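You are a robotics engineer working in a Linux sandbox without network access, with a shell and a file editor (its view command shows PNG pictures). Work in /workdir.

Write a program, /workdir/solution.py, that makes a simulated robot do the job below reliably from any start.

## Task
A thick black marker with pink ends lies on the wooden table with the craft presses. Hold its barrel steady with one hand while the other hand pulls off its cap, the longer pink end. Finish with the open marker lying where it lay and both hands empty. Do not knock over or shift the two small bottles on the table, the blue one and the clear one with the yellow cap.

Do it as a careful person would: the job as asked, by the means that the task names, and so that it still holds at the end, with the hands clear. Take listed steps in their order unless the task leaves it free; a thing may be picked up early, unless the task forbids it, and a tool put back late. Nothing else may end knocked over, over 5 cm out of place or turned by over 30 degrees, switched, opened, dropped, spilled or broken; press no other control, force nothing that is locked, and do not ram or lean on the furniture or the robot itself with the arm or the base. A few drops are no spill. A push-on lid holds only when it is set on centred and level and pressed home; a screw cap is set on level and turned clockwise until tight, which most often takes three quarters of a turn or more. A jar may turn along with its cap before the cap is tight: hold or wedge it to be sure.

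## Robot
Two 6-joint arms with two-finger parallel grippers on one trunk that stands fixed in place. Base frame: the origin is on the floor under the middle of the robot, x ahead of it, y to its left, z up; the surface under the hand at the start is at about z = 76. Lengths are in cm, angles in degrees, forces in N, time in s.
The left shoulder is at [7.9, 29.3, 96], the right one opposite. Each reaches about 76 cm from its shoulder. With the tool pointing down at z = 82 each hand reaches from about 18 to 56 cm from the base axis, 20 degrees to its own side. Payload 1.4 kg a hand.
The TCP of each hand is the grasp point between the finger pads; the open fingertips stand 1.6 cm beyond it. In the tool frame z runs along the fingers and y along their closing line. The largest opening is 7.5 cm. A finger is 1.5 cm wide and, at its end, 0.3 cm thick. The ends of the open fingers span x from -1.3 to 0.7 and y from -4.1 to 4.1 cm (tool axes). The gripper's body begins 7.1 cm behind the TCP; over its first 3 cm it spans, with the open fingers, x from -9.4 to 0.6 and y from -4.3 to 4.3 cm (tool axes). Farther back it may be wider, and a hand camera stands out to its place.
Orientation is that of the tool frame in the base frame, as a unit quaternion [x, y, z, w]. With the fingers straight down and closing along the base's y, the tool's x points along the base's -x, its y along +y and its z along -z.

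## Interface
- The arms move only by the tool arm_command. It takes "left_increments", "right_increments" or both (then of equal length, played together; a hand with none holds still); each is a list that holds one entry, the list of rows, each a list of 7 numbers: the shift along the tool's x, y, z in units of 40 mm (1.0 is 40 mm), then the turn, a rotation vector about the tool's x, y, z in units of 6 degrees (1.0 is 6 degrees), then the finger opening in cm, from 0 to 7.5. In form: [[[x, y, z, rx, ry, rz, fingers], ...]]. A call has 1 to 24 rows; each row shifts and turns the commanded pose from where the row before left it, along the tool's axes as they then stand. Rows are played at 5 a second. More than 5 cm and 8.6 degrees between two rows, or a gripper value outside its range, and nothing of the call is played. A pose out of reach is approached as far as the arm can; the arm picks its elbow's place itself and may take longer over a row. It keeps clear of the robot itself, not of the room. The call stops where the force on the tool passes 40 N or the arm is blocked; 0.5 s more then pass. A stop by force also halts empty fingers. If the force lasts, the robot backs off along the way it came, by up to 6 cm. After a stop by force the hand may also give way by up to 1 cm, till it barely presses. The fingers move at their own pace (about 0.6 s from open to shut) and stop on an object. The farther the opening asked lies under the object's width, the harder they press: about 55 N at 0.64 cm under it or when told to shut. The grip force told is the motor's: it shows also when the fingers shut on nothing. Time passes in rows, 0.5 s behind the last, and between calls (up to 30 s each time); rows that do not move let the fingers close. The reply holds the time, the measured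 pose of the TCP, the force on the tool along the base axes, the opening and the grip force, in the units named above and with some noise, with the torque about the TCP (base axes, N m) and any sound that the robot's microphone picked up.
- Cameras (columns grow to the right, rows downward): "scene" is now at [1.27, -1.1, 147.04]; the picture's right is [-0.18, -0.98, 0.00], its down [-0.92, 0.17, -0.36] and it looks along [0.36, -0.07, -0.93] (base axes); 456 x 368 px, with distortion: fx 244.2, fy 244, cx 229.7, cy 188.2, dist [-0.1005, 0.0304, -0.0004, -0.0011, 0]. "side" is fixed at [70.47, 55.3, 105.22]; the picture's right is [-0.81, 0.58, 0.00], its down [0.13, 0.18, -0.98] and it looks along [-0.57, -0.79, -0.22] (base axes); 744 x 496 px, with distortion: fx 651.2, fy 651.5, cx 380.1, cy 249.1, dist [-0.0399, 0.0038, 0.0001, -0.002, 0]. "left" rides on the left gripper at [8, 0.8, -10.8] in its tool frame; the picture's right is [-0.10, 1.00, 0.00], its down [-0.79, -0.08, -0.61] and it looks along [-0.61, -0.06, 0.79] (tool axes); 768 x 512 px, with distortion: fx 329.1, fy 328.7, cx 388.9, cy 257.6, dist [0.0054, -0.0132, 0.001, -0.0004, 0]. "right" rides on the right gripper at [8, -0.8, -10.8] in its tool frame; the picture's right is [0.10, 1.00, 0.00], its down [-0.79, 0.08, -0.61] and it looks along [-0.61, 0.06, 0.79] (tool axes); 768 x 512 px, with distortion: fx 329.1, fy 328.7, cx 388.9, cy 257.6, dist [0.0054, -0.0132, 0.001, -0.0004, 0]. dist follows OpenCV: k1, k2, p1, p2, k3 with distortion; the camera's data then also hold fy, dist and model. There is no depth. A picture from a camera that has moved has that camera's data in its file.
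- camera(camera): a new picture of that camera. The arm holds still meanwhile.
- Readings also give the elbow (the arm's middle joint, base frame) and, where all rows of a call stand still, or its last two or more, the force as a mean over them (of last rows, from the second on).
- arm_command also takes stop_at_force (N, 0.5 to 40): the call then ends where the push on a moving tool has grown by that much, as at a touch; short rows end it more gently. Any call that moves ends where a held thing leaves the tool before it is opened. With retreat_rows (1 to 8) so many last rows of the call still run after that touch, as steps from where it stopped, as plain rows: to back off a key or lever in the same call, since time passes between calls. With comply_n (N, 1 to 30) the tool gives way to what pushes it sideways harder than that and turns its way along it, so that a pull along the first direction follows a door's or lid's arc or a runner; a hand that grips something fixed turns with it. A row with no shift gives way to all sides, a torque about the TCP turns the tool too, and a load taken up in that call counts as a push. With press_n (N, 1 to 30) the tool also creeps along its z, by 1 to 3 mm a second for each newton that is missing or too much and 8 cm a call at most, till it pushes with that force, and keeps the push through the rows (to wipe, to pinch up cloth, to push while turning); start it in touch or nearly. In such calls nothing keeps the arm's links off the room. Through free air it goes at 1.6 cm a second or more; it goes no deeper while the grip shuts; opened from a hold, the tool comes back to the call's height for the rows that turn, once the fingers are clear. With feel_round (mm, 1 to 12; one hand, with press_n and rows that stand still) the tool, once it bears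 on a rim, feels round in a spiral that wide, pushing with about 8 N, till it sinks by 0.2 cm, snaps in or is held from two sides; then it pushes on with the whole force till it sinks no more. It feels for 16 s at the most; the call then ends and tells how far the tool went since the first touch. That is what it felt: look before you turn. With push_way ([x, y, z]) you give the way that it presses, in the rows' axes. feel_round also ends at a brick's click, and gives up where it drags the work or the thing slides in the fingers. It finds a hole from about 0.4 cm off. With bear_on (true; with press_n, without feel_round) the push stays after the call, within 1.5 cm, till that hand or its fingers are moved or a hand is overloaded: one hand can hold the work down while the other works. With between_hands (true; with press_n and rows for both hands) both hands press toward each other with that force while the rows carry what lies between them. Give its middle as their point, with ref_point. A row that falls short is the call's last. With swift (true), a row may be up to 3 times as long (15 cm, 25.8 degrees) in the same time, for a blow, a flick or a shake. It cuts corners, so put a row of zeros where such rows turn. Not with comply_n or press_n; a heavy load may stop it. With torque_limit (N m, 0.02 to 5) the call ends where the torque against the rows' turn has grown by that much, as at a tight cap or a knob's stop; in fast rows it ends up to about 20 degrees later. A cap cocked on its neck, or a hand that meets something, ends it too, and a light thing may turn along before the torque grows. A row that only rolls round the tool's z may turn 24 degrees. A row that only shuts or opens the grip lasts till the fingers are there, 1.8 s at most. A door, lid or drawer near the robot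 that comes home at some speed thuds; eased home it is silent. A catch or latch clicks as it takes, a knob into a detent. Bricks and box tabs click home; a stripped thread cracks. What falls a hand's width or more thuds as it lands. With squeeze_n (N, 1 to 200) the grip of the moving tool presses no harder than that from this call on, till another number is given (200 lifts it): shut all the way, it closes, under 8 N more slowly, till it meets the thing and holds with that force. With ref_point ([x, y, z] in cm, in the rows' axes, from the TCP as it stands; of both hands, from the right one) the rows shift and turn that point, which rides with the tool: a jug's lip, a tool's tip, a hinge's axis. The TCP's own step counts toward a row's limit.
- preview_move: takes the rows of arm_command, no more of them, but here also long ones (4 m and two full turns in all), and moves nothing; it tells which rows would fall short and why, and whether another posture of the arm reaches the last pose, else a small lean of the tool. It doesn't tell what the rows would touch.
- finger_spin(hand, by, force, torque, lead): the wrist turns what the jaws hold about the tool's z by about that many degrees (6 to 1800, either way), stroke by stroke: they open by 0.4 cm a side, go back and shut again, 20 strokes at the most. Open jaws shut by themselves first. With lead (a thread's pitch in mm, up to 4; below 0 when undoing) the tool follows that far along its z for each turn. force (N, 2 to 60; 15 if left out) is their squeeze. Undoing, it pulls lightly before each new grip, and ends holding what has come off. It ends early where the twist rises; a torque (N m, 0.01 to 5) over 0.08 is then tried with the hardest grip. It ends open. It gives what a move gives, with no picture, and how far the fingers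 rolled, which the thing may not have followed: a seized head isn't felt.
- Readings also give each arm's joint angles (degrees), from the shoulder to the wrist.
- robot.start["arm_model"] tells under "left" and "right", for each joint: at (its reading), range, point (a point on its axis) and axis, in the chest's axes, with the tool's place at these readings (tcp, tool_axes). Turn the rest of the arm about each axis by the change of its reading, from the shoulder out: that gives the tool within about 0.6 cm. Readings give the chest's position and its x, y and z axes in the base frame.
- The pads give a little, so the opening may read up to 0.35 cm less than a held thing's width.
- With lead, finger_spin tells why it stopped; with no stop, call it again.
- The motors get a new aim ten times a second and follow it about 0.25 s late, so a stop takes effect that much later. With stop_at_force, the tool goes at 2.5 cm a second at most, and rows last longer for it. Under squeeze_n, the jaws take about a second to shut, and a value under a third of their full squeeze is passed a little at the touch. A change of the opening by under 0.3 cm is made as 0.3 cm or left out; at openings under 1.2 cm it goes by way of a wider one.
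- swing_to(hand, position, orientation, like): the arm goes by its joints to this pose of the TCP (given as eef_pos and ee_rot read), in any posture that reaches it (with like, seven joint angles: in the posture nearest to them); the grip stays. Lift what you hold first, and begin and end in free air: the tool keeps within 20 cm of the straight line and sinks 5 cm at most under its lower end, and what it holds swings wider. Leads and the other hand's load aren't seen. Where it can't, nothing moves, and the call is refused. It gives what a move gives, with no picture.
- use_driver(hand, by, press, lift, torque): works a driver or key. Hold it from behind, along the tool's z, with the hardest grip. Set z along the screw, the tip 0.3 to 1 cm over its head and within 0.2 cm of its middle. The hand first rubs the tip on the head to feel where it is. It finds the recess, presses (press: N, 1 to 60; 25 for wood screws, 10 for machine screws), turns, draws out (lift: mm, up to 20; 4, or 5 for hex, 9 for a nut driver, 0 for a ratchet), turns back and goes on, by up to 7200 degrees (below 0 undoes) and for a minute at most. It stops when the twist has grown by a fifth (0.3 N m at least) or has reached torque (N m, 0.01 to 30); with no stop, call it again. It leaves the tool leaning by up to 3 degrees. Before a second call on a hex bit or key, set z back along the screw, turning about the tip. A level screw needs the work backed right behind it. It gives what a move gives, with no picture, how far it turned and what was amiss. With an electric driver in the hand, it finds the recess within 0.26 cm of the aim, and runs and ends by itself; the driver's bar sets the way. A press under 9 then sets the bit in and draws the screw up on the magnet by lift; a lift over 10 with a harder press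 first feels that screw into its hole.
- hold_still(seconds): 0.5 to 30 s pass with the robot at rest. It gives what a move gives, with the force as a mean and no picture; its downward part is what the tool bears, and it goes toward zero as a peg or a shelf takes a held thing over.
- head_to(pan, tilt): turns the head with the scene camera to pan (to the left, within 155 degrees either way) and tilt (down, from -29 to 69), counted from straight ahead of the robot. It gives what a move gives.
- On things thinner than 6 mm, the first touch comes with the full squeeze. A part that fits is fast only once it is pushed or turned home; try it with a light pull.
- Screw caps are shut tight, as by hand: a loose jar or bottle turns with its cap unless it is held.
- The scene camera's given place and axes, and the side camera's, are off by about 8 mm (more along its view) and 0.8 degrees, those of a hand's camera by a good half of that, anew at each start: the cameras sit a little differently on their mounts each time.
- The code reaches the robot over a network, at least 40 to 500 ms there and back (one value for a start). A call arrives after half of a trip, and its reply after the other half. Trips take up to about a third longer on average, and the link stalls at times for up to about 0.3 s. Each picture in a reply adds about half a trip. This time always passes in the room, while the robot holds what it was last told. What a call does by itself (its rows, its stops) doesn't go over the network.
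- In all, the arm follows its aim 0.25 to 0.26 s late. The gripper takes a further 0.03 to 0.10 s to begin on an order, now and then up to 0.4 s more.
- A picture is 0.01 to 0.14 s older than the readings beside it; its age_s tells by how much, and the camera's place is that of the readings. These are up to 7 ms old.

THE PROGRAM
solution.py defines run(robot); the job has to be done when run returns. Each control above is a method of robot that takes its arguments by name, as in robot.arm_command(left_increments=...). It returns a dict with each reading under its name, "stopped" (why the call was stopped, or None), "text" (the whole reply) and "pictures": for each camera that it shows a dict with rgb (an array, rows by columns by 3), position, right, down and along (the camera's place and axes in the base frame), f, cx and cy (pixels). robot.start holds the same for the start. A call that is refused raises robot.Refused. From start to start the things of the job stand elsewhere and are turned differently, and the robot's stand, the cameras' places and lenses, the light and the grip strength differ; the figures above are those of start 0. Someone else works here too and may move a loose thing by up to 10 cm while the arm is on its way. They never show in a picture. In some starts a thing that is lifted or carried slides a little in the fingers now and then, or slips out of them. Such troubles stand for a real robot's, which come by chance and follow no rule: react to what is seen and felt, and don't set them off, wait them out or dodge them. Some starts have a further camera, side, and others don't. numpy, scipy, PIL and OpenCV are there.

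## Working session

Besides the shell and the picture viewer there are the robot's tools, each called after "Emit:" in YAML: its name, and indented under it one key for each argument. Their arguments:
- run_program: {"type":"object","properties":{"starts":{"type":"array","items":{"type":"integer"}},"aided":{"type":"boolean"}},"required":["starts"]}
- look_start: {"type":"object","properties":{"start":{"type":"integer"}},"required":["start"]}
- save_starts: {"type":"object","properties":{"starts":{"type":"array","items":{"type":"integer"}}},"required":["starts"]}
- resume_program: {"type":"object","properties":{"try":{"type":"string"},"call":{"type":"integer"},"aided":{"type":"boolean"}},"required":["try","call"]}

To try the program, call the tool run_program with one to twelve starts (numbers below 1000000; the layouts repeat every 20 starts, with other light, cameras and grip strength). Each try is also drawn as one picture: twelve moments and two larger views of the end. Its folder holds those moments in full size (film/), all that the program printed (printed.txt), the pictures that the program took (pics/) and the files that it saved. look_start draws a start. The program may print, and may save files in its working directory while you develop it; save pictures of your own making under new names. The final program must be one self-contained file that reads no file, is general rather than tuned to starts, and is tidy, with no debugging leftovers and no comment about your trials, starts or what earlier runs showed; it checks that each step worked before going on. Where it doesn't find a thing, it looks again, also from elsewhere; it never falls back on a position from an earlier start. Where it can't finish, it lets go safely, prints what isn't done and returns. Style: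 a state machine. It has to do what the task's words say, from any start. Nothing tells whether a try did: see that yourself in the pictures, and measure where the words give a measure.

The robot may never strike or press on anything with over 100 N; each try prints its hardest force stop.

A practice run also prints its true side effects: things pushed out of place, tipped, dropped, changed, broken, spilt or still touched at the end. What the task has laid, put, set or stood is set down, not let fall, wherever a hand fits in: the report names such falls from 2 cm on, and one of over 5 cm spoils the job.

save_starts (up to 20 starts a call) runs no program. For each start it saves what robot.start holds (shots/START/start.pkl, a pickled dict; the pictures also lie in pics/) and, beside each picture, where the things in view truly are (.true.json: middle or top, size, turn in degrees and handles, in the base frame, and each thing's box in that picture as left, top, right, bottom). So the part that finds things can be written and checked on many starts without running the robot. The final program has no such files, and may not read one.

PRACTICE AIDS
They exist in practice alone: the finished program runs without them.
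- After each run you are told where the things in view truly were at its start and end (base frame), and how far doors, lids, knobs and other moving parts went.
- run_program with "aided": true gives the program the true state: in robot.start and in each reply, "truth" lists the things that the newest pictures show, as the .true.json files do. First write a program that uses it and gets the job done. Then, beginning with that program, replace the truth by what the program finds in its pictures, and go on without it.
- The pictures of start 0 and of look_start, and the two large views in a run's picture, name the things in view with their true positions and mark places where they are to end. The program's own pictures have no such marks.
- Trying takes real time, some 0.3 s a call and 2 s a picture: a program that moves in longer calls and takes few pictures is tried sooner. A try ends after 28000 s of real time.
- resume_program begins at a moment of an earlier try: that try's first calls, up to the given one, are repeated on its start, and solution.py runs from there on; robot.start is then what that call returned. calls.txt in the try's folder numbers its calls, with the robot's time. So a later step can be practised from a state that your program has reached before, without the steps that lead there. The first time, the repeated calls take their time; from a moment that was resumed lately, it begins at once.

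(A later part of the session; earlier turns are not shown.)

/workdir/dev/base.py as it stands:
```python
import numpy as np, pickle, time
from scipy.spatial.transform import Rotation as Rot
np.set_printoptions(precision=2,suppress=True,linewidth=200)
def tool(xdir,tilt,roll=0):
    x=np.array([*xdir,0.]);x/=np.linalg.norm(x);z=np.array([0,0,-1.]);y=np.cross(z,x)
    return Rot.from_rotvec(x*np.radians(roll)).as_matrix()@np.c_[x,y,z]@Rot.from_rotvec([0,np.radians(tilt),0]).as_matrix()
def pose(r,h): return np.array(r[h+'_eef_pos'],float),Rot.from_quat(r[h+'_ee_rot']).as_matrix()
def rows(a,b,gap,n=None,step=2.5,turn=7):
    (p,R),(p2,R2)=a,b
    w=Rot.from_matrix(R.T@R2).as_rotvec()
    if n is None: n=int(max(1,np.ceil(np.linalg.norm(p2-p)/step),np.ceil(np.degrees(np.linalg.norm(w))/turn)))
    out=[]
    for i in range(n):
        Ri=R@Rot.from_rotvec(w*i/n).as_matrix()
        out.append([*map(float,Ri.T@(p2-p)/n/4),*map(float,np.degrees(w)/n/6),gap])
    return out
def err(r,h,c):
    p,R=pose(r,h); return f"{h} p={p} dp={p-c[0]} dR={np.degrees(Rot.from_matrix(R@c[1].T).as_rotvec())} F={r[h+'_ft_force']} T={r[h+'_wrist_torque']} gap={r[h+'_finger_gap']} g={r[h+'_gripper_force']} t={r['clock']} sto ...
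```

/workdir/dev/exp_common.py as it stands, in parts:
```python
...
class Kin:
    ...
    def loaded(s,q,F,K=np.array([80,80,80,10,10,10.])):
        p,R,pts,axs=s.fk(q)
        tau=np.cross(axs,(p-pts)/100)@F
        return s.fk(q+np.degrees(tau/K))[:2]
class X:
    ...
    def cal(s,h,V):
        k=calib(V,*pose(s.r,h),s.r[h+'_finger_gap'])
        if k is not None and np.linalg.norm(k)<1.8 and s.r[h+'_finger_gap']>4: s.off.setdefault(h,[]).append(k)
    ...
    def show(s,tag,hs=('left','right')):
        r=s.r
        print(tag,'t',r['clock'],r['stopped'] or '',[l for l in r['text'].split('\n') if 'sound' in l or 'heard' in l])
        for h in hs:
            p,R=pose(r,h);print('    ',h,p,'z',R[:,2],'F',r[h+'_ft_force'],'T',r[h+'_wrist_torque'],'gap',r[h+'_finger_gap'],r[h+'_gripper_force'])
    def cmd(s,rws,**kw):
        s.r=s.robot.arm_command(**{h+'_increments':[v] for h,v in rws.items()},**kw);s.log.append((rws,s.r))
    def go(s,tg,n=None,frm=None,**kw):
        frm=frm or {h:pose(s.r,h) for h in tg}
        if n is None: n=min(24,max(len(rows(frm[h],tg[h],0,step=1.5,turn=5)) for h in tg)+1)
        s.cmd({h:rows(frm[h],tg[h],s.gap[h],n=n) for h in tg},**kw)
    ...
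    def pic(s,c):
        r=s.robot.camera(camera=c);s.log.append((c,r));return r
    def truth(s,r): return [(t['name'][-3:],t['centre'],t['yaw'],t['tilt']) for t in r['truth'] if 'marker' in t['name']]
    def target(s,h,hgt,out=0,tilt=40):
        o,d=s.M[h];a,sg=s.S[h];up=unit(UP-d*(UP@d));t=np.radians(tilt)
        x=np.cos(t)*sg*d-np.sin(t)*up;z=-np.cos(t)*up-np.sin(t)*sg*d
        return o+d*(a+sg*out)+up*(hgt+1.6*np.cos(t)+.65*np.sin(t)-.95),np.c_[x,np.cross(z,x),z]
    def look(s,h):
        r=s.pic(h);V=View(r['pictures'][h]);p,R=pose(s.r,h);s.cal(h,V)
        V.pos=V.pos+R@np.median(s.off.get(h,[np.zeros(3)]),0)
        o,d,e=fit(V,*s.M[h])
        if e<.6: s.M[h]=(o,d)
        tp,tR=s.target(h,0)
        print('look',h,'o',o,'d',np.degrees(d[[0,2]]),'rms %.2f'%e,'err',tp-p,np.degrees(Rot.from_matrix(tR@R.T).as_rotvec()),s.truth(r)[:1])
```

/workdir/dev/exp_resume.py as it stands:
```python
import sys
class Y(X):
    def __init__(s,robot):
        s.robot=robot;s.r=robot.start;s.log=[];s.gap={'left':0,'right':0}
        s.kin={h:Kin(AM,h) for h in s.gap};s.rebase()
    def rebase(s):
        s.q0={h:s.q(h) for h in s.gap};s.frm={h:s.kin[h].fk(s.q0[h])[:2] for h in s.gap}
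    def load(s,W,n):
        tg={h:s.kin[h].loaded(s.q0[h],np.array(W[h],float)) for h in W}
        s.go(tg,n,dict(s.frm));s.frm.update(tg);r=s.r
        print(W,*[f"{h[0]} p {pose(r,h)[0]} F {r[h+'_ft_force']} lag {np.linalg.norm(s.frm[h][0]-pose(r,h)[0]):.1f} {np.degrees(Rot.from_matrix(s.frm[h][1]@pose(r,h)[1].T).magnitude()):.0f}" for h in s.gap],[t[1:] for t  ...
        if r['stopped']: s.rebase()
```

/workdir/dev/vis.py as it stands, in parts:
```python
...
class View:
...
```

View /workdir/start0/pics/000_scene.png

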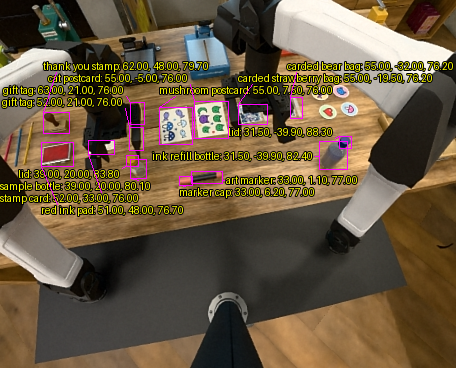

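View /workdir/start0/pics/000_side.png

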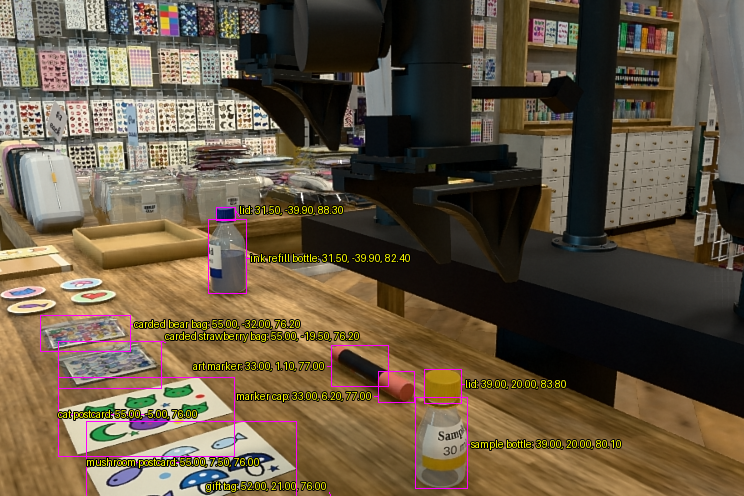

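```bash
cd /workdir; ls runs/007_start3 runs/007_start3/pics runs/005_start3 runs/005_start3/pics; cat runs/007_start3/dev.txt; cat shots/0/pics/000_scene.true.json | head -c 5000
```

```text
runs/005_start3:
calls.txt
dev.txt
film
film.png
log.pkl
pics
printed.txt
solution.py

runs/005_start3/pics:
000_left.json
000_left.png
000_right.json
000_right.png
000_scene.json
000_scene.png
000_side.json
000_side.png
005_left.json
005_left.png
006_right.json
006_right.png
009_left.json
009_left.png
010_right.json
010_right.png
018_scene.json
018_scene.png
033_left.json
033_left.png
034_right.json
034_right.png
035_side.json
035_side.png
040_left.json
040_left.png
042_right.json
042_right.png
043_scene.json
043_scene.png
044_side.json
044_side.png

runs/007_start3:
calls.txt
dev.txt
film
film.png
pics
printed.txt
solution.py

runs/007_start3/pics:
040_left.json
040_left.png
041_right.json
041_right.png
042_side.json
042_side.png
{'right': [0, 0, 0]} l p [38.09  6.69 78.65] F [1.6, -1.2, -0.2] lag 0.0 0 r p [37.93 -2.3  78.41] F [2.3, 0.3, -0.4] lag 0.0 0 [([38.0, 1.1, 77.0], 179.0, 90), ([38.1, 6.2, 77.0], 179.0, 90)]  
{'right': [0, 0, -16]} l p [38.04  6.67 78.67] F [2.0, -0.4, 0.7] lag 0.1 0 r p [37.45 -3.27 77.57] F [-0.1, 0.2, 15.0] lag 6.7 12 [([37.9, 1.1, 77.0], 179.0, 90), ([38.0, 6.2, 77.0], 179.0, 90)]  
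{'right': [0, 0, -16]} l p [38.01  6.68 78.66] F [1.3, -1.5, -0.2] lag 0.1 0 r p [37.64 -3.26 77.56] F [-1.4, -1.3, 14.2] lag 6.8 12 [([37.9, 1.1, 77.0], 179.0, 90), ([38.0, 6.2, 77.0], 179.0, 90)]  
{'left': [0, 6, 0]} l p [38.05  7.01 78.54] F [0.2, -3.9, -0.3] lag 2.7 6 r p [37.64 -3.26 77.56] F [-1.2, -0.8, 13.8] lag 6.8 12 [([37.9, 1.1, 77.0], 179.0, 90), ([37.9, 6.2, 77.0], 179.0, 90)]  
{'left': [0, 8, 0]} l p [38.03  7.13 78.53] F [0.7, -7.5, -0.3] lag 3.6 8 r p [37.64 -3.25 77.56] F [-1.4, 0.1, 13.0] lag 6.8 12 [([37.8, 1.1, 77.0], 179.0, 90), ([37.9, 6.2, 77.1], 179.0, 90)]  
{'left': [0, 10, 0]} l p [37.93  7.23 78.51] F [0.4, -7.4, 0.1] lag 4.5 10 r p [37.66 -3.22 77.55] F [-1.5, 0.2, 13.3] lag 6.8 12 [([37.8, 1.2, 77.0], 179.0, 90), ([37.9, 6.3, 77.1], 179.0, 89)]  
{'left': [0, 12, 0]} l p [37.86  7.45 78.52] F [1.9, -8.4, -1.4] lag 5.3 12 r p [37.66 -3.08 77.54] F [0.4, 0.5, 12.1] lag 6.9 13 [([37.8, 1.4, 77.0], 180.0, 90), ([37.8, 6.5, 77.1], 179.0, 89)]  
{'left': [0, 14, 0]} l p [37.76  7.88 78.48] F [-0.4, -9.0, 1.2] lag 5.9 13 r p [37.64 -2.78 77.53] F [-1.0, 1.1, 13.0] lag 7.0 13 [([37.7, 1.8, 77.0], 180.0, 90), ([37.7, 6.9, 77.1], 180.0, 89)]  
{'left': [0, 16, 0]} l p [37.64  8.27 78.44] F [3.5, -9.9, 0.7] lag 6.5 14 r p [37.63 -2.43 77.52] F [-0.6, 1.9, 10.7] lag 7.2 14 [([37.7, 2.2, 77.0], -180.0, 90), ([37.6, 7.3, 77.1], -180.0, 90)]  
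{'left': [0, 18, 0]} l p [37.52  8.69 78.4 ] F [0.2, -11.1, 2.1] lag 7.0 16 r p [37.58 -2.09 77.51] F [-1.5, 3.8, 12.1] lag 7.4 14 [([37.6, 2.5, 77.0], -179.0, 90), ([37.5, 7.7, 77.0], -179.0, 90)]  
{'left': [0, 20, 0]} l p [37.42  8.96 78.39] F [3.1, -12.8, 1.8] lag 7.8 17 r p [37.56 -1.83 77.52] F [0.9, 5.2, 10.3] lag 7.6 15 [([37.5, 2.8, 77.0], -179.0, 90), ([37.4, 7.9, 77.0], -179.0, 90)]  
{'left': [0, 22, 0]} l p [37.26  9.3  78.36] F [-0.4, -12.1, 2.6] lag 8.4 19 r p [37.47 -1.56 77.51] F [-0.5, 6.2, 7.7] lag 7.7 15 [([37.4, 3.1, 77.0], -178.0, 90), ([37.3, 8.2, 77.0], -179.0, 90)]  
{'left': [0, 24, 0]} l p [37.17  9.48 78.34] F [2.1, -13.9, 5.0] lag 9.1 20 r p [37.42 -1.41 77.53] F [-1.5, 7.7, 8.8] lag 7.8 15 [([37.3, 3.3, 77.0], -178.0, 90), ([37.2, 8.4, 77.0], -178.0, 90)]  
{'left': [0, 26, 0]} l p [37.02  9.85 78.32] F [-3.7, -13.5, 5.5] lag 9.7 21 r p [37.34 -1.13 77.52] F [-0.5, 7.5, 8.8] lag 7.9 16 [([37.2, 3.6, 77.0], -178.0, 90), ([37.0, 8.7, 77.1], -178.0, 90)]  
{'left': [0, 28, 0]} l p [36.96 10.06 78.28] F [-2.1, -16.7, 6.2] lag 10.5 23 r p [37.33 -0.96 77.52] F [-0.7, 8.7, 8.4] lag 8.1 16 [([37.1, 3.8, 77.0], -178.0, 90), ([36.9, 8.9, 77.0], -178.0, 90)]  
still t 49.0  []
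     left [36.9  10.15 78.27] z [-0.04 -0.56 -0.83] F [-1.2, -16.0, 7.3] T [-0.4, -0.06, -0.01] gap 1.98 59.3
     right [37.28 -0.88 77.52] z [-0.03  0.66 -0.75] F [-1.1, 8.0, 7.9] T [-0.35, -0.24, -0.27] gap 1.84 59.2
[('ker', [37.1, 3.9, 77.0], -178.0, 90), ('cap', [36.9, 9.0, 77.0], -178.0, 90)]
relax t 52.9  []
     left [36.86  9.62 78.61] z [-0.04 -0.58 -0.82] F [0.9, -0.5, 1.4] T [-0.03, 0.0, 0.02] gap 1.98 59.1
     right [37.28 -0.36 77.83] z [-0.03  0.67 -0.74] F [2.9, 2.9, -0.6] T [-0.14, 0.01, 0.07] gap 1.84 59.8
[('ker', [36.9, 4.0, 77.0], -177.0, 90), ('cap', [36.7, 9.1, 77.1], -178.0, 90)]
{"time_s": 0.0, "things": [{"name": "art marker", "centre": [33.0, 1.1, 77.0], "size": [2.0, 2.0, 12.2], "yaw": 180.0, "tilt": 90, "foot_top_z": [76.0, 78.0], "box": [191, 171, 222, 183]}, {"name": "ink refill bottle", "centre": [31.5, -39.9, 82.4], "size": [5.6, 5.6, 12.8], "yaw": 53.0, "tilt": 0, "foot_top_z": [76.0, 88.8], "box": [319, 141, 347, 169]}, {"name": "sample bottle", "centre": [39.0, 20.0, 80.1], "size": [4.0, 4.0, 8.3], "yaw": 180.0, "tilt": 0, "foot_top_z": [76.0, 84.3], "box": [130, 159, 146, 178]}, {"name": "lid", "centre": [39.0, 20.0, 83.8], "size": [2.8, 2.8, 1.6], "yaw": 180.0, "tilt": 0, "foot_top_z": [83.0, 84.6], "box": [126, 155, 138, 166]}, {"name": "marker cap", "centre": [33.0, 6.2, 77.0], "size": [2.1, 2.1, 3.6], "yaw": 180.0, "tilt": 90, "foot_top_z": [76.0, 78.1], "box": [179, 176, 192, 185]}, {"name": "gift tag", "centre": [52.0, 21.0, 76.0], "size": [5.0, 8.5, 0.1], "yaw": -94.0, "tilt": 0, "foot_top_z": [76.0, 76.1], "box": [129, 127, 143, 150]}, {"name": "stamp card", "centre": [52.0, 33.0, 76.0], "size": [9.0, 5.5, 0.1], "yaw": -89.0, "tilt": 0, "foot_top_z": [76.0, 76.1], "box": [88, 140, 114, 154]}, {"name": "mushroom postcard", "centre":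 [55.0, 7.5, 76.0], "size": [14.0, 10.0, 0.1], "yaw": -180.0, "tilt": 0, "foot_top_z": [76.0, 76.1], "box": [159, 107, 192, 144]}, {"name": "lid", "centre": [31.5, -39.9, 88.3], "size": [2.8, 2.8, 1.6], "yaw": 53.0, "tilt": 0, "foot_top_z": [87.5, 89.1], "box": [339, 136, 351, 148]}, {"name": "gift tag", "centre": [63.0, 21.0, 76.0], "size": [5.0, 8.5, 0.1], "yaw": -85.0, "tilt": 0, "foot_top_z": [76.0, 76.1], "box": [130, 102, 144, 124]}, {"name": "carded strawberry bag", "centre": [55.0, -19.5, 76.2], "size": [10.0, 9.0, 0.4], "yaw": -91.0, "tilt": 0, "foot_top_z": [76.0, 76.4], "box": [238, 104, 267, 124]}, {"name": "cat postcard", "centre": [55.0, -5.0, 76.0], "size": [14.0, 10.0, 0.1], "yaw": 179.0, "tilt": 0, "foot_top_z": [76.0, 76.1], "box": [194, 101, 228, 138]}, {"name": "stamp card", "centre": [63.0, 33.0, 76.0], "size": [9.0, 5.5, 0.1], "yaw": -93.0, "tilt": 0, "foot_top_z": [76.0, 76.1]}, {"name": "red ink pad", "centre": [51.0, 48.0, 76.7], "size": [10.0, 7.0, 1.4], "yaw": -90.0, "tilt": 0, "foot_top_z": [76.0, 77.3], "box": [41, 142, 73, 166]}, {"name": "carded bear bag", "centre": [55.0, -32.0, 76.2], "size": [10.0, 9.0, 0.4], "yaw": -92.0, "tilt": 0, "foot_top_z": [76.0, 76.4], "box": [290, 97, 302, 118]}, {"name": "thank you stamp", "centre": [62.0, 48.0, 79.7], "size": [6.2, 3.2, 7.4], "yaw": -90.0, "tilt": 0, "foot_top_z": [76.0, 83.4], "box": [43, 112, 69, 133]}]}
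```

```bash
cd /workdir; cat dev/base.py dev/vis.py dev/exp_common.py dev/am3.py dev/exp_resume.py > solution.py; cat >> solution.py <<'EOF'
def tug(x,base,peak,hold=0,**kw):
    tg={h:x.kin[h].loaded(x.q0[h],np.array(peak[h],float)) for h in peak}
    bs={h:x.kin[h].loaded(x.q0[h],np.array(base[h],float)) for h in peak}
    n=max(len(rows(x.frm[h],tg[h],0,step=4.8,turn=8.4)) for h in tg)
    rws={h:rows(x.frm[h],tg[h],0,n=n)+[[0,0,0,0,0,0,0]]*hold+rows(tg[h],bs[h],0,n=n) for h in tg}
    x.cmd(rws,**kw);x.frm.update(bs);r=x.r
    print('tug',n,peak,*[f"{h[0]} p {pose(r,h)[0]} F {r[h+'_ft_force']}" for h in x.gap],[t[1:] for t in x.truth(r)],r['stopped'] or '',r['clock'],'POP' if 'pop' in r['text'] else '')
    if r['stopped']: x.rebase()
def run(robot):
    sys.stdout=open('dev.txt','w')
    x=Y(robot);H=('left','right')
    base={'right':[0,-3,-14],'left':[0,9,0]}
    x.load({'right':[0,0,-14]},5)
    x.load(base,4)
    for F in range(18,46,3):
        tug(x,base,{'right':[0,-(F-7),-14],'left':[0,F,0]})
        if 'pop' in x.r['text'] or x.r['stopped']: break
    x.show('after');print(x.truth(x.r))
    sys.stdout.close();sys.stdout=sys.__stdout__
EOF
```

```text
(no output)
```

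Emit:
resume_program:
  try: "005_start3"
  call: 14
  aided: true

```text
start 3: the program ran to its end; ended at 32 s after 5 calls; force stops 0; side effects: wrap pot marker1 is still touched; wrap pot marker1/cap is still touched; picture: runs/008_start3/film.png
truly, at the start (base frame, cm): art marker middle [38.0, 1.1, 77.0], turned 180.0 degrees; ink refill bottle middle [45.7, -41.4, 82.4], turned 154.0 degrees; sample bottle middle [44.0, 20.0, 80.1], turned 180.0 degrees; lid middle [44.0, 20.0, 83.8], turned 180.0 degrees; marker cap middle [38.0, 6.2, 77.0], turned 180.0 degrees; gift tag middle [57.0, 21.0, 76.0], turned -94.0 degrees; stamp card middle [57.0, 33.0, 76.0], turned -89.0 degrees; mushroom postcard middle [60.0, 7.5, 76.0], turned -180.0 degrees; lid middle [45.7, -41.4, 88.3], turned 154.0 degrees; gift tag middle [68.0, 21.0, 76.0], turned -85.0 degrees; cat postcard middle [60.0, -5.0, 76.0], turned 179.0 degrees; carded strawberry bag middle [60.0, -19.5, 76.2], turned -91.0 degrees; red ink pad middle [56.0, 48.0, 76.7], turned -90.0 degrees; stamp card middle [68.0, 33.0, 76.0], turned -93.0 degrees; carded bear bag middle [60.0, -32.0, 76.2], turned -92.0 degrees
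truly, at the end (base frame, cm): art marker middle [37.6, -0.1, 76.9], turned 179.0 degrees; ink refill bottle middle [45.7, -41.4, 82.4], turned 154.0 degrees; sample bottle middle [44.0, 20.0, 80.1], turned 180.0 degrees; marker cap middle [38.0, 10.5, 77.1], turned -175.0 degrees; lid middle [44.0, 20.0, 83.8], turned 180.0 degrees; gift tag middle [57.0, 21.0, 76.0], turned -94.0 degrees; mushroom postcard middle [60.0, 7.5, 76.0], turned -180.0 degrees; cat postcard middle [60.0, -5.0, 76.0], turned 179.0 degrees; carded strawberry bag middle [60.0, -19.5, 76.2], turned -91.0 degrees; stamp card middle [57.0, 33.0, 76.0], turned -89.0 degrees; gift tag middle [68.0, 21.0, 76.0], turned -85.0 degrees; carded bear bag middle [60.0, -32.0, 76.2], turned -92.0 degrees; stamp card middle [68.0, 33.0, 76.0], turned -93.0 degrees; lid middle [45.7, -41.4, 88.3], turned 154.0 degrees; red ink pad middle [56.0, 48.0, 76.7], turned -90.0 degrees
```

```bash
cd /workdir; cat runs/008_start3/dev.txt; cat runs/008_start3/calls.txt | tail -8; ls runs/008_start3/film
```

```text
{'right': [0, 0, -14]} l p [38.09  6.7  78.64] F [1.8, -1.2, -0.2] lag 0.0 0 r p [37.72 -2.51 78.14] F [-0.4, -0.4, 11.4] lag 6.6 12 [([37.9, 1.1, 77.0], 179.0, 90), ([38.1, 6.2, 77.0], 179.0, 90)]  
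{'right': [0, -3, -14], 'left': [0, 9, 0]} l p [38.09  7.18 78.51] F [1.7, -8.3, -0.7] lag 4.1 9 r p [37.82 -2.7  78.11] F [0.3, 2.9, 12.9] lag 8.0 15 [([37.9, 1.1, 77.0], 179.0, 90), ([38.0, 6.3, 77.0], 179.0, 90)]  
tug 2 {'right': [0, -11, -14], 'left': [0, 18, 0]} l p [38.05  7.17 78.5 ] F [-0.9, -6.2, 1.3] r p [37.81 -2.65 78.1 ] F [-2.5, 1.3, 11.9] [([37.9, 1.2, 77.0], 179.0, 90), ([38.0, 6.3, 77.0], 179.0, 89)]  28.1 
tug 2 {'right': [0, -14, -14], 'left': [0, 21, 0]} l p [38.06  7.21 78.51] F [2.5, -8.9, -0.1] r p [37.78 -2.65 78.09] F [0.5, 4.0, 12.7] [([37.9, 1.2, 77.0], 179.0, 90), ([38.0, 6.3, 77.0], 179.0, 89)]  29.9 
tug 2 {'right': [0, -17, -14], 'left': [0, 24, 0]} l p [37.94 10.96 78.1 ] F [-0.6, 4.3, 5.1] r p [37.5  -3.85 77.72] F [0.7, 0.9, 14.0] [([37.6, -0.1, 76.9], 179.0, 90), ([38.0, 10.5, 77.1], -175.0, 90)]  31.7 POP
after t 31.7  ['heard: pop']
     left [37.94 10.96 78.1 ] z [-0.   -0.54 -0.84] F [-0.6, 4.3, 5.1] T [-0.16, 0.06, -0.01] gap 1.75 58.8
     right [37.5  -3.85 77.72] z [-0.02  0.6  -0.8 ] F [0.7, 0.9, 14.0] T [-0.01, -0.05, 0.04] gap 1.73 59.0
[('ker', [37.6, -0.1, 76.9], 179.0, 90), ('cap', [38.0, 10.5, 77.1], -175.0, 90)]
12 19.3 s arm_command
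13 21.3 s arm_command
14 22.9 s arm_command
15 24.7 s arm_command
16 26.3 s arm_command
17 28.1 s arm_command
18 29.9 s arm_command
19 31.7 s arm_command
00_21s.png
01_21s.png
02_26s.png
03_26s.png
04_26s.png
05_26s.png
06_32s.png
07_32s.png
08_32s.png
09_32s.png
10_32s.png
11_32s.png
```

View /workdir/runs/008_start3/film.png

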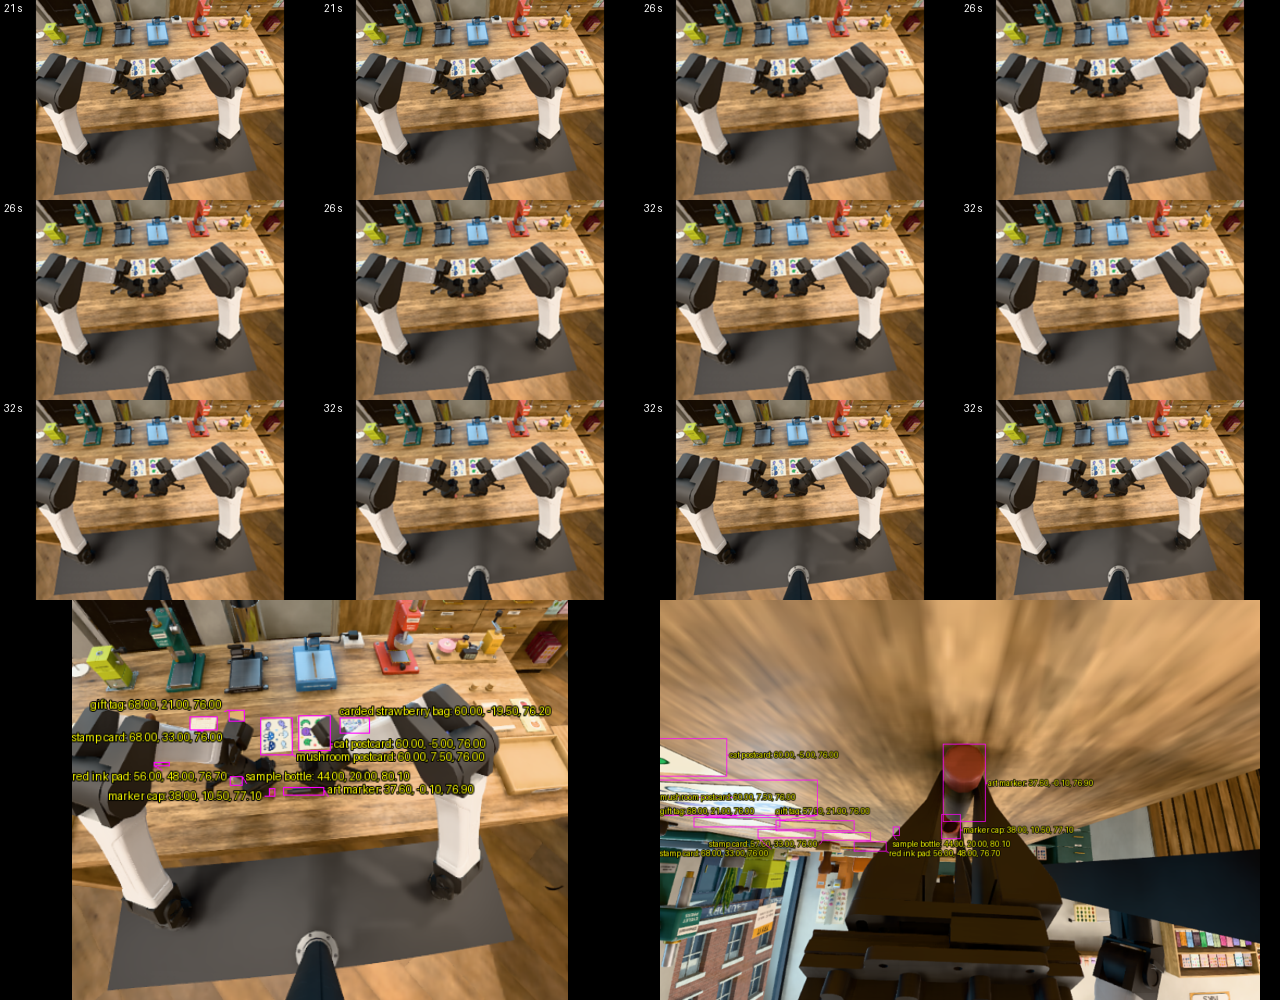

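```bash
cd /workdir; cat > dev/collect.py <<'EOF'
import sys,gzip
class Rec:
    def __init__(s,robot):
        s.robot=robot;s.start=robot.start;s.Refused=robot.Refused;s.log=[('start',{},robot.start)]
    def __getattr__(s,name):
        def f(**kw):
            r=getattr(s.robot,name)(**kw);s.log.append((name,kw,r));return r
        return f
def tr(r): return {t['name']+('' if t['name']!='lid' else str(int(t['centre'][2]))):(t['centre'][:2],t['yaw']) for t in r['truth'] if t['name'] in('art marker','sample bottle','ink refill bottle')}
def run(robot):
    sys.stdout=open('dev.txt','w')
    robot=Rec(robot);x=X(robot);H=('left','right')
    print('start',tr(robot.start))
    x.go({h:(np.array([32,sg*50,96.5]),tool([-1,0],0)) for h,sg in zip(H,(1,-1))},16);x.show('park')
    x.r=robot.head_to(pan=0,tilt=62);print(x.r.keys(),list(x.r['pictures']))
    r=x.pic('scene');print('survey',tr(r))
    for h in H: x.cal(h,View(x.pic(h)['pictures'][h]))
    c=np.array([t['centre'] for t in r['truth'] if t['name']=='art marker'][0])
    x.M={h:(c-[0,6.0,0.05],np.array([0,1.,0])) for h in H}
    x.gap={h:4.5 for h in H}
    x.go({h:x.target(h,19,5) for h in H},22);x.show('high');print(tr(x.r))
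    x.go({h:x.target(h,10,3) for h in H},5);x.show('hover');print(tr(x.r))
    for h in H:
        try: x.look(h)
        except Exception as e: print('fail',e)
    r=x.pic('scene');print('hover',tr(r))
    x.r=robot.hold_still(seconds=3);print(tr(x.r))
    pickle.dump(robot.log,gzip.open('log.pkl.gz','wb',1))
    sys.stdout.close();sys.stdout=sys.__stdout__
EOF
cat dev/base.py dev/vis.py dev/exp_common.py dev/collect.py > solution.py
```

```text
(no output)
```

Emit:
run_program:
  starts: [1,2,4,5,6,7,8,10]
  aided: true

```text
start 1: the program ran to its end; ended at 16 s after 11 calls; force stops 0; side effects: none; picture: runs/009_start1/film.png
truly, at the start (base frame, cm): art marker middle [33.0, 1.1, 77.0], turned 180.0 degrees; ink refill bottle middle [36.2, -21.5, 82.4], turned 93.0 degrees; sample bottle middle [39.0, 20.0, 80.1], turned 180.0 degrees; lid middle [36.2, -21.5, 88.3], turned 93.0 degrees; lid middle [39.0, 20.0, 83.8], turned 180.0 degrees; marker cap middle [33.0, 6.2, 77.0], turned 180.0 degrees; cat postcard middle [55.0, -5.0, 76.0], turned 179.0 degrees; carded strawberry bag middle [55.0, -19.5, 76.2], turned -91.0 degrees; gift tag middle [52.0, 21.0, 76.0], turned -94.0 degrees; mushroom postcard middle [55.0, 7.5, 76.0], turned -180.0 degrees; carded bear bag middle [55.0, -32.0, 76.2], turned -92.0 degrees; stamp card middle [52.0, 33.0, 76.0], turned -89.0 degrees; gift tag middle [63.0, 21.0, 76.0], turned -85.0 degrees; heart badge middle [50.5, -46.5, 76.3], turned 161.0 degrees; stamp card middle [63.0, 33.0, 76.0], turned -93.0 degrees
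truly, at the end (base frame, cm): art marker middle [33.0, 1.1, 77.0], turned 180.0 degrees; ink refill bottle middle [36.2, -21.5, 82.4], turned 93.0 degrees; sample bottle middle [39.0, 20.0, 80.1], turned 180.0 degrees; marker cap middle [33.0, 6.2, 77.0], turned 180.0 degrees; lid middle [39.0, 20.0, 83.8], turned 180.0 degrees; lid middle [36.2, -21.5, 88.3], turned 93.0 degrees; gift tag middle [52.0, 21.0, 76.0], turned -94.0 degrees; mushroom postcard middle [55.0, 7.5, 76.0], turned -180.0 degrees; cat postcard middle [55.0, -5.0, 76.0], turned 179.0 degrees; carded strawberry bag middle [55.0, -19.5, 76.2], turned -91.0 degrees; stamp card middle [52.0, 33.0, 76.0], turned -89.0 degrees; gift tag middle [63.0, 21.0, 76.0], turned -85.0 degrees; carded bear bag middle [55.0, -32.0, 76.2], turned -92.0 degrees; stamp card middle [63.0, 33.0, 76.0], turned -93.0 degrees; red ink pad middle [51.0, 48.0, 76.7], turned -90.0 degrees

start 2: the program ran to its end; ended at 18 s after 11 calls; force stops 0; side effects: none; picture: runs/009_start2/film.png
truly, at the start (base frame, cm): art marker middle [33.0, 1.1, 77.0], turned 180.0 degrees; ink refill bottle middle [36.4, -26.4, 82.4], turned 101.0 degrees; sample bottle middle [39.0, 20.0, 80.1], turned 180.0 degrees; lid middle [39.0, 20.0, 83.8], turned 180.0 degrees; lid middle [36.4, -26.4, 88.3], turned 101.0 degrees; marker cap middle [33.0, 6.2, 77.0], turned 180.0 degrees; gift tag middle [52.0, 21.0, 76.0], turned -94.0 degrees; mushroom postcard middle [55.0, 7.5, 76.0], turned -180.0 degrees; cat postcard middle [55.0, -5.0, 76.0], turned 179.0 degrees; carded strawberry bag middle [55.0, -19.5, 76.2], turned -91.0 degrees; stamp card middle [52.0, 33.0, 76.0], turned -89.0 degrees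; gift tag middle [63.0, 21.0, 76.0], turned -85.0 degrees; carded bear bag middle [55.0, -32.0, 76.2], turned -92.0 degrees; stamp card middle [63.0, 33.0, 76.0], turned -93.0 degrees
truly, at the end (base frame, cm): art marker middle [33.0, 1.1, 77.0], turned 180.0 degrees; ink refill bottle middle [36.4, -26.4, 82.4], turned 101.0 degrees; sample bottle middle [39.0, 20.0, 80.1], turned 180.0 degrees; marker cap middle [33.0, 6.2, 77.0], turned 180.0 degrees; lid middle [39.0, 20.0, 83.8], turned 180.0 degrees; lid middle [36.4, -26.4, 88.3], turned 101.0 degrees; mushroom postcard middle [55.0, 7.5, 76.0], turned -180.0 degrees; cat postcard middle [55.0, -5.0, 76.0], turned 179.0 degrees; gift tag middle [52.0, 21.0, 76.0], turned -94.0 degrees; carded strawberry bag middle [55.0, -19.5, 76.2], turned -91.0 degrees; stamp card middle [52.0, 33.0, 76.0], turned -89.0 degrees; gift tag middle [63.0, 21.0, 76.0], turned -85.0 degrees; carded bear bag middle [55.0, -32.0, 76.2], turned -92.0 degrees; stamp card middle [63.0, 33.0, 76.0], turned -93.0 degrees; red ink pad middle [51.0, 48.0, 76.7], turned -90.0 degrees

start 4: the program ran to its end; ended at 16 s after 11 calls; force stops 0; side effects: none; picture: runs/009_start4/film.png
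truly, at the start (base frame, cm): art marker middle [33.0, 1.1, 77.0], turned 180.0 degrees; ink refill bottle middle [33.3, -25.0, 82.4], turned 117.0 degrees; sample bottle middle [39.0, 20.0, 80.1], turned 180.0 degrees; lid middle [33.3, -25.0, 88.3], turned 117.0 degrees; lid middle [39.0, 20.0, 83.8], turned 180.0 degrees; marker cap middle [33.0, 6.2, 77.0], turned 180.0 degrees; carded strawberry bag middle [55.0, -19.5, 76.2], turned -91.0 degrees; cat postcard middle [55.0, -5.0, 76.0], turned 179.0 degrees; gift tag middle [52.0, 21.0, 76.0], turned -94.0 degrees; carded bear bag middle [55.0, -32.0, 76.2], turned -92.0 degrees; mushroom postcard middle [55.0, 7.5, 76.0], turned -180.0 degrees; stamp card middle [52.0, 33.0, 76.0], turned -89.0 degrees; heart badge middle [50.5, -46.5, 76.3], turned 161.0 degrees; gift tag middle [63.0, 21.0, 76.0], turned -85.0 degrees; fish badge middle [59.0, -46.5, 76.3], turned 155.0 degrees; stamp card middle [63.0, 33.0, 76.0], turned -93.0 degrees
truly, at the end (base frame, cm): art marker middle [33.0, 1.1, 77.0], turned 180.0 degrees; ink refill bottle middle [33.3, -25.0, 82.4], turned 117.0 degrees; sample bottle middle [39.0, 20.0, 80.1], turned 180.0 degrees; marker cap middle [33.0, 6.2, 77.0], turned 180.0 degrees; lid middle [39.0, 20.0, 83.8], turned 180.0 degrees; lid middle [33.3, -25.0, 88.3], turned 117.0 degrees; cat postcard middle [55.0, -5.0, 76.0], turned 179.0 degrees; gift tag middle [52.0, 21.0, 76.0], turned -94.0 degrees; mushroom postcard middle [55.0, 7.5, 76.0], turned -180.0 degrees; carded strawberry bag middle [55.0, -19.5, 76.2], turned -91.0 degrees; stamp card middle [52.0, 33.0, 76.0], turned -89.0 degrees; gift tag middle [63.0, 21.0, 76.0], turned -85.0 degrees; carded bear bag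 middle [55.0, -32.0, 76.2], turned -92.0 degrees; stamp card middle [63.0, 33.0, 76.0], turned -93.0 degrees; red ink pad middle [51.0, 48.0, 76.7], turned -90.0 degrees

start 5: the program ran to its end; ended at 18 s after 11 calls; force stops 0; side effects: none; picture: runs/009_start5/film.png
truly, at the start (base frame, cm): art marker middle [38.0, -3.9, 77.0], turned 180.0 degrees; ink refill bottle middle [42.7, -32.0, 82.4], turned -107.0 degrees; sample bottle middle [44.0, 15.0, 80.1], turned 180.0 degrees; lid middle [42.7, -32.0, 88.3], turned -107.0 degrees; lid middle [44.0, 15.0, 83.8], turned 180.0 degrees; marker cap middle [38.0, 1.2, 77.0], turned 180.0 degrees; carded strawberry bag middle [60.0, -24.5, 76.2], turned -91.0 degrees; cat postcard middle [60.0, -10.0, 76.0], turned 179.0 degrees; carded bear bag middle [60.0, -37.0, 76.2], turned -92.0 degrees; mushroom postcard middle [60.0, 2.5, 76.0], turned -180.0 degrees; gift tag middle [57.0, 16.0, 76.0], turned -94.0 degrees; heart badge middle [55.5, -51.5, 76.3], turned 161.0 degrees; stamp card middle [57.0, 28.0, 76.0], turned -89.0 degrees
truly, at the end (base frame, cm): art marker middle [38.0, -3.9, 77.0], turned 180.0 degrees; ink refill bottle middle [42.7, -32.0, 82.4], turned -107.0 degrees; sample bottle middle [44.0, 15.0, 80.1], turned 180.0 degrees; marker cap middle [38.0, 1.2, 77.0], turned 180.0 degrees; lid middle [44.0, 15.0, 83.8], turned 180.0 degrees; lid middle [42.7, -32.0, 88.3], turned -107.0 degrees; cat postcard middle [60.0, -10.0, 76.0], turned 179.0 degrees; mushroom postcard middle [60.0, 2.5, 76.0], turned -180.0 degrees; gift tag middle [57.0, 16.0, 76.0], turned -94.0 degrees; carded strawberry bag middle [60.0, -24.5, 76.2], turned -91.0 degrees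; stamp card middle [57.0, 28.0, 76.0], turned -89.0 degrees; gift tag middle [68.0, 16.0, 76.0], turned -85.0 degrees; carded bear bag middle [60.0, -37.0, 76.2], turned -92.0 degrees; stamp card middle [68.0, 28.0, 76.0], turned -93.0 degrees; red ink pad middle [56.0, 43.0, 76.7], turned -90.0 degrees

start 6: the program ran to its end; ended at 17 s after 11 calls; force stops 0; side effects: none; picture: runs/009_start6/film.png
truly, at the start (base frame, cm): art marker middle [33.0, 1.1, 77.0], turned 180.0 degrees; ink refill bottle middle [39.9, -16.3, 82.4], turned -174.0 degrees; sample bottle middle [39.0, 20.0, 80.1], turned 180.0 degrees; lid middle [39.9, -16.3, 88.3], turned -174.0 degrees; lid middle [39.0, 20.0, 83.8], turned 180.0 degrees; marker cap middle [33.0, 6.2, 77.0], turned 180.0 degrees; carded strawberry bag middle [55.0, -19.5, 76.2], turned -91.0 degrees; cat postcard middle [55.0, -5.0, 76.0], turned 179.0 degrees; carded bear bag middle [55.0, -32.0, 76.2], turned -92.0 degrees; gift tag middle [52.0, 21.0, 76.0], turned -94.0 degrees; mushroom postcard middle [55.0, 7.5, 76.0], turned -180.0 degrees; heart badge middle [50.5, -46.5, 76.3], turned 161.0 degrees; stamp card middle [52.0, 33.0, 76.0], turned -89.0 degrees; gift tag middle [63.0, 21.0, 76.0], turned -85.0 degrees; fish badge middle [59.0, -46.5, 76.3], turned 155.0 degrees; mushroom badge middle [50.5, -55.0, 76.3], turned 151.0 degrees
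truly, at the end (base frame, cm): art marker middle [33.0, 1.1, 77.0], turned 180.0 degrees; ink refill bottle middle [39.9, -16.3, 82.4], turned -174.0 degrees; sample bottle middle [39.0, 20.0, 80.1], turned 180.0 degrees; marker cap middle [33.0, 6.2, 77.0], turned 180.0 degrees; lid middle [39.9, -16.3, 88.3], turned -174.0 degrees; lid middle [39.0, 20.0, 83.8], turned 180.0 degrees; mushroom postcard middle [55.0, 7.5, 76.0], turned -180.0 degrees; cat postcard middle [55.0, -5.0, 76.0], turned 179.0 degrees; gift tag middle [52.0, 21.0, 76.0], turned -94.0 degrees; carded strawberry bag middle [55.0, -19.5, 76.2], turned -91.0 degrees; stamp card middle [52.0, 33.0, 76.0], turned -89.0 degrees; gift tag middle [63.0, 21.0, 76.0], turned -85.0 degrees; carded bear bag middle [55.0, -32.0, 76.2], turned -92.0 degrees; stamp card middle [63.0, 33.0, 76.0], turned -93.0 degrees; red ink pad middle [51.0, 48.0, 76.7], turned -90.0 degrees

start 7: the program ran to its end; ended at 19 s after 11 calls; force stops 0; side effects: none; picture: runs/009_start7/film.png
truly, at the start (base frame, cm): art marker middle [33.0, 1.1, 77.0], turned 180.0 degrees; ink refill bottle middle [31.9, -31.7, 82.4], turned -27.0 degrees; sample bottle middle [39.0, 20.0, 80.1], turned 180.0 degrees; lid middle [39.0, 20.0, 83.8], turned 180.0 degrees; marker cap middle [33.0, 6.2, 77.0], turned 180.0 degrees; gift tag middle [52.0, 21.0, 76.0], turned -94.0 degrees; lid middle [31.9, -31.7, 88.3], turned -27.0 degrees; mushroom postcard middle [55.0, 7.5, 76.0], turned -180.0 degrees; stamp card middle [52.0, 33.0, 76.0], turned -89.0 degrees; gift tag middle [63.0, 21.0, 76.0], turned -85.0 degrees; cat postcard middle [55.0, -5.0, 76.0], turned 179.0 degrees; stamp card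 middle [63.0, 33.0, 76.0], turned -93.0 degrees; red ink pad middle [51.0, 48.0, 76.7], turned -90.0 degrees; carded strawberry bag middle [55.0, -19.5, 76.2], turned -91.0 degrees; thank you stamp middle [62.0, 48.0, 79.7], turned -90.0 degrees; carded bear bag middle [55.0, -32.0, 76.2], turned -92.0 degrees
truly, at the end (base frame, cm): art marker middle [33.0, 1.1, 77.0], turned 180.0 degrees; ink refill bottle middle [31.9, -31.7, 82.4], turned -27.0 degrees; sample bottle middle [39.0, 20.0, 80.1], turned 180.0 degrees; marker cap middle [33.0, 6.2, 77.0], turned 180.0 degrees; lid middle [39.0, 20.0, 83.8], turned 180.0 degrees; cat postcard middle [55.0, -5.0, 76.0], turned 179.0 degrees; mushroom postcard middle [55.0, 7.5, 76.0], turned -180.0 degrees; gift tag middle [52.0, 21.0, 76.0], turned -94.0 degrees; lid middle [31.9, -31.7, 88.3], turned -27.0 degrees; carded strawberry bag middle [55.0, -19.5, 76.2], turned -91.0 degrees; stamp card middle [52.0, 33.0, 76.0], turned -89.0 degrees; gift tag middle [63.0, 21.0, 76.0], turned -85.0 degrees; carded bear bag middle [55.0, -32.0, 76.2], turned -92.0 degrees; stamp card middle [63.0, 33.0, 76.0], turned -93.0 degrees; red ink pad middle [51.0, 48.0, 76.7], turned -90.0 degrees

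start 8: the program ran to its end; ended at 16 s after 11 calls; force stops 0; side effects: none; picture: runs/009_start8/film.png
truly, at the start (base frame, cm): art marker middle [33.0, 1.1, 77.0], turned 180.0 degrees; ink refill bottle middle [43.0, -33.9, 82.4], turned -38.0 degrees; sample bottle middle [39.0, 20.0, 80.1], turned 180.0 degrees; lid middle [39.0, 20.0, 83.8], turned 180.0 degrees; lid middle [43.0, -33.9, 88.3], turned -38.0 degrees; marker cap middle [33.0, 6.2, 77.0], turned 180.0 degrees; carded strawberry bag middle [55.0, -19.5, 76.2], turned -91.0 degrees; cat postcard middle [55.0, -5.0, 76.0], turned 179.0 degrees; carded bear bag middle [55.0, -32.0, 76.2], turned -92.0 degrees; gift tag middle [52.0, 21.0, 76.0], turned -94.0 degrees; mushroom postcard middle [55.0, 7.5, 76.0], turned -180.0 degrees; stamp card middle [52.0, 33.0, 76.0], turned -89.0 degrees; heart badge middle [50.5, -46.5, 76.3], turned 161.0 degrees; gift tag middle [63.0, 21.0, 76.0], turned -85.0 degrees; fish badge middle [59.0, -46.5, 76.3], turned 155.0 degrees; stamp card middle [63.0, 33.0, 76.0], turned -93.0 degrees
truly, at the end (base frame, cm): art marker middle [33.0, 1.1, 77.0], turned 180.0 degrees; ink refill bottle middle [43.0, -33.9, 82.4], turned -38.0 degrees; sample bottle middle [39.0, 20.0, 80.1], turned 180.0 degrees; marker cap middle [33.0, 6.2, 77.0], turned 180.0 degrees; lid middle [39.0, 20.0, 83.8], turned 180.0 degrees; cat postcard middle [55.0, -5.0, 76.0], turned 179.0 degrees; mushroom postcard middle [55.0, 7.5, 76.0], turned -180.0 degrees; gift tag middle [52.0, 21.0, 76.0], turned -94.0 degrees; carded strawberry bag middle [55.0, -19.5, 76.2], turned -91.0 degrees; lid middle [43.0, -33.9, 88.3], turned -38.0 degrees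; stamp card middle [52.0, 33.0, 76.0], turned -89.0 degrees; gift tag middle [63.0, 21.0, 76.0], turned -85.0 degrees; carded bear bag middle [55.0, -32.0, 76.2], turned -92.0 degrees; stamp card middle [63.0, 33.0, 76.0], turned -93.0 degrees; red ink pad middle [51.0, 48.0, 76.7], turned -90.0 degrees

start 10: the program ran to its end; ended at 17 s after 11 calls; force stops 0; side effects: none; picture: runs/009_start10/film.png
truly, at the start (base frame, cm): art marker middle [38.0, 1.1, 77.0], turned 180.0 degrees; ink refill bottle middle [30.7, -25.2, 82.4], turned -131.0 degrees; sample bottle middle [44.0, 20.0, 80.1], turned 180.0 degrees; lid middle [30.7, -25.2, 88.3], turned -131.0 degrees; marker cap middle [38.0, 6.2, 77.0], turned 180.0 degrees; lid middle [44.0, 20.0, 83.8], turned 180.0 degrees; carded strawberry bag middle [60.0, -19.5, 76.2], turned -91.0 degrees; cat postcard middle [60.0, -5.0, 76.0], turned 179.0 degrees; gift tag middle [57.0, 21.0, 76.0], turned -94.0 degrees; mushroom postcard middle [60.0, 7.5, 76.0], turned -180.0 degrees; carded bear bag middle [60.0, -32.0, 76.2], turned -92.0 degrees
truly, at the end (base frame, cm): art marker middle [38.0, 1.1, 77.0], turned 180.0 degrees; ink refill bottle middle [30.7, -25.2, 82.4], turned -131.0 degrees; sample bottle middle [44.0, 20.0, 80.1], turned 180.0 degrees; marker cap middle [38.0, 6.2, 77.0], turned 180.0 degrees; lid middle [44.0, 20.0, 83.8], turned 180.0 degrees; lid middle [30.7, -25.2, 88.3], turned -131.0 degrees; mushroom postcard middle [60.0, 7.5, 76.0], turned -180.0 degrees; gift tag middle [57.0, 21.0, 76.0], turned -94.0 degrees; cat postcard middle [60.0, -5.0, 76.0], turned 179.0 degrees; carded strawberry bag middle [60.0, -19.5, 76.2], turned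 -91.0 degrees; stamp card middle [57.0, 33.0, 76.0], turned -89.0 degrees; gift tag middle [68.0, 21.0, 76.0], turned -85.0 degrees; carded bear bag middle [60.0, -32.0, 76.2], turned -92.0 degrees; stamp card middle [68.0, 33.0, 76.0], turned -93.0 degrees; red ink pad middle [56.0, 48.0, 76.7], turned -90.0 degrees
```

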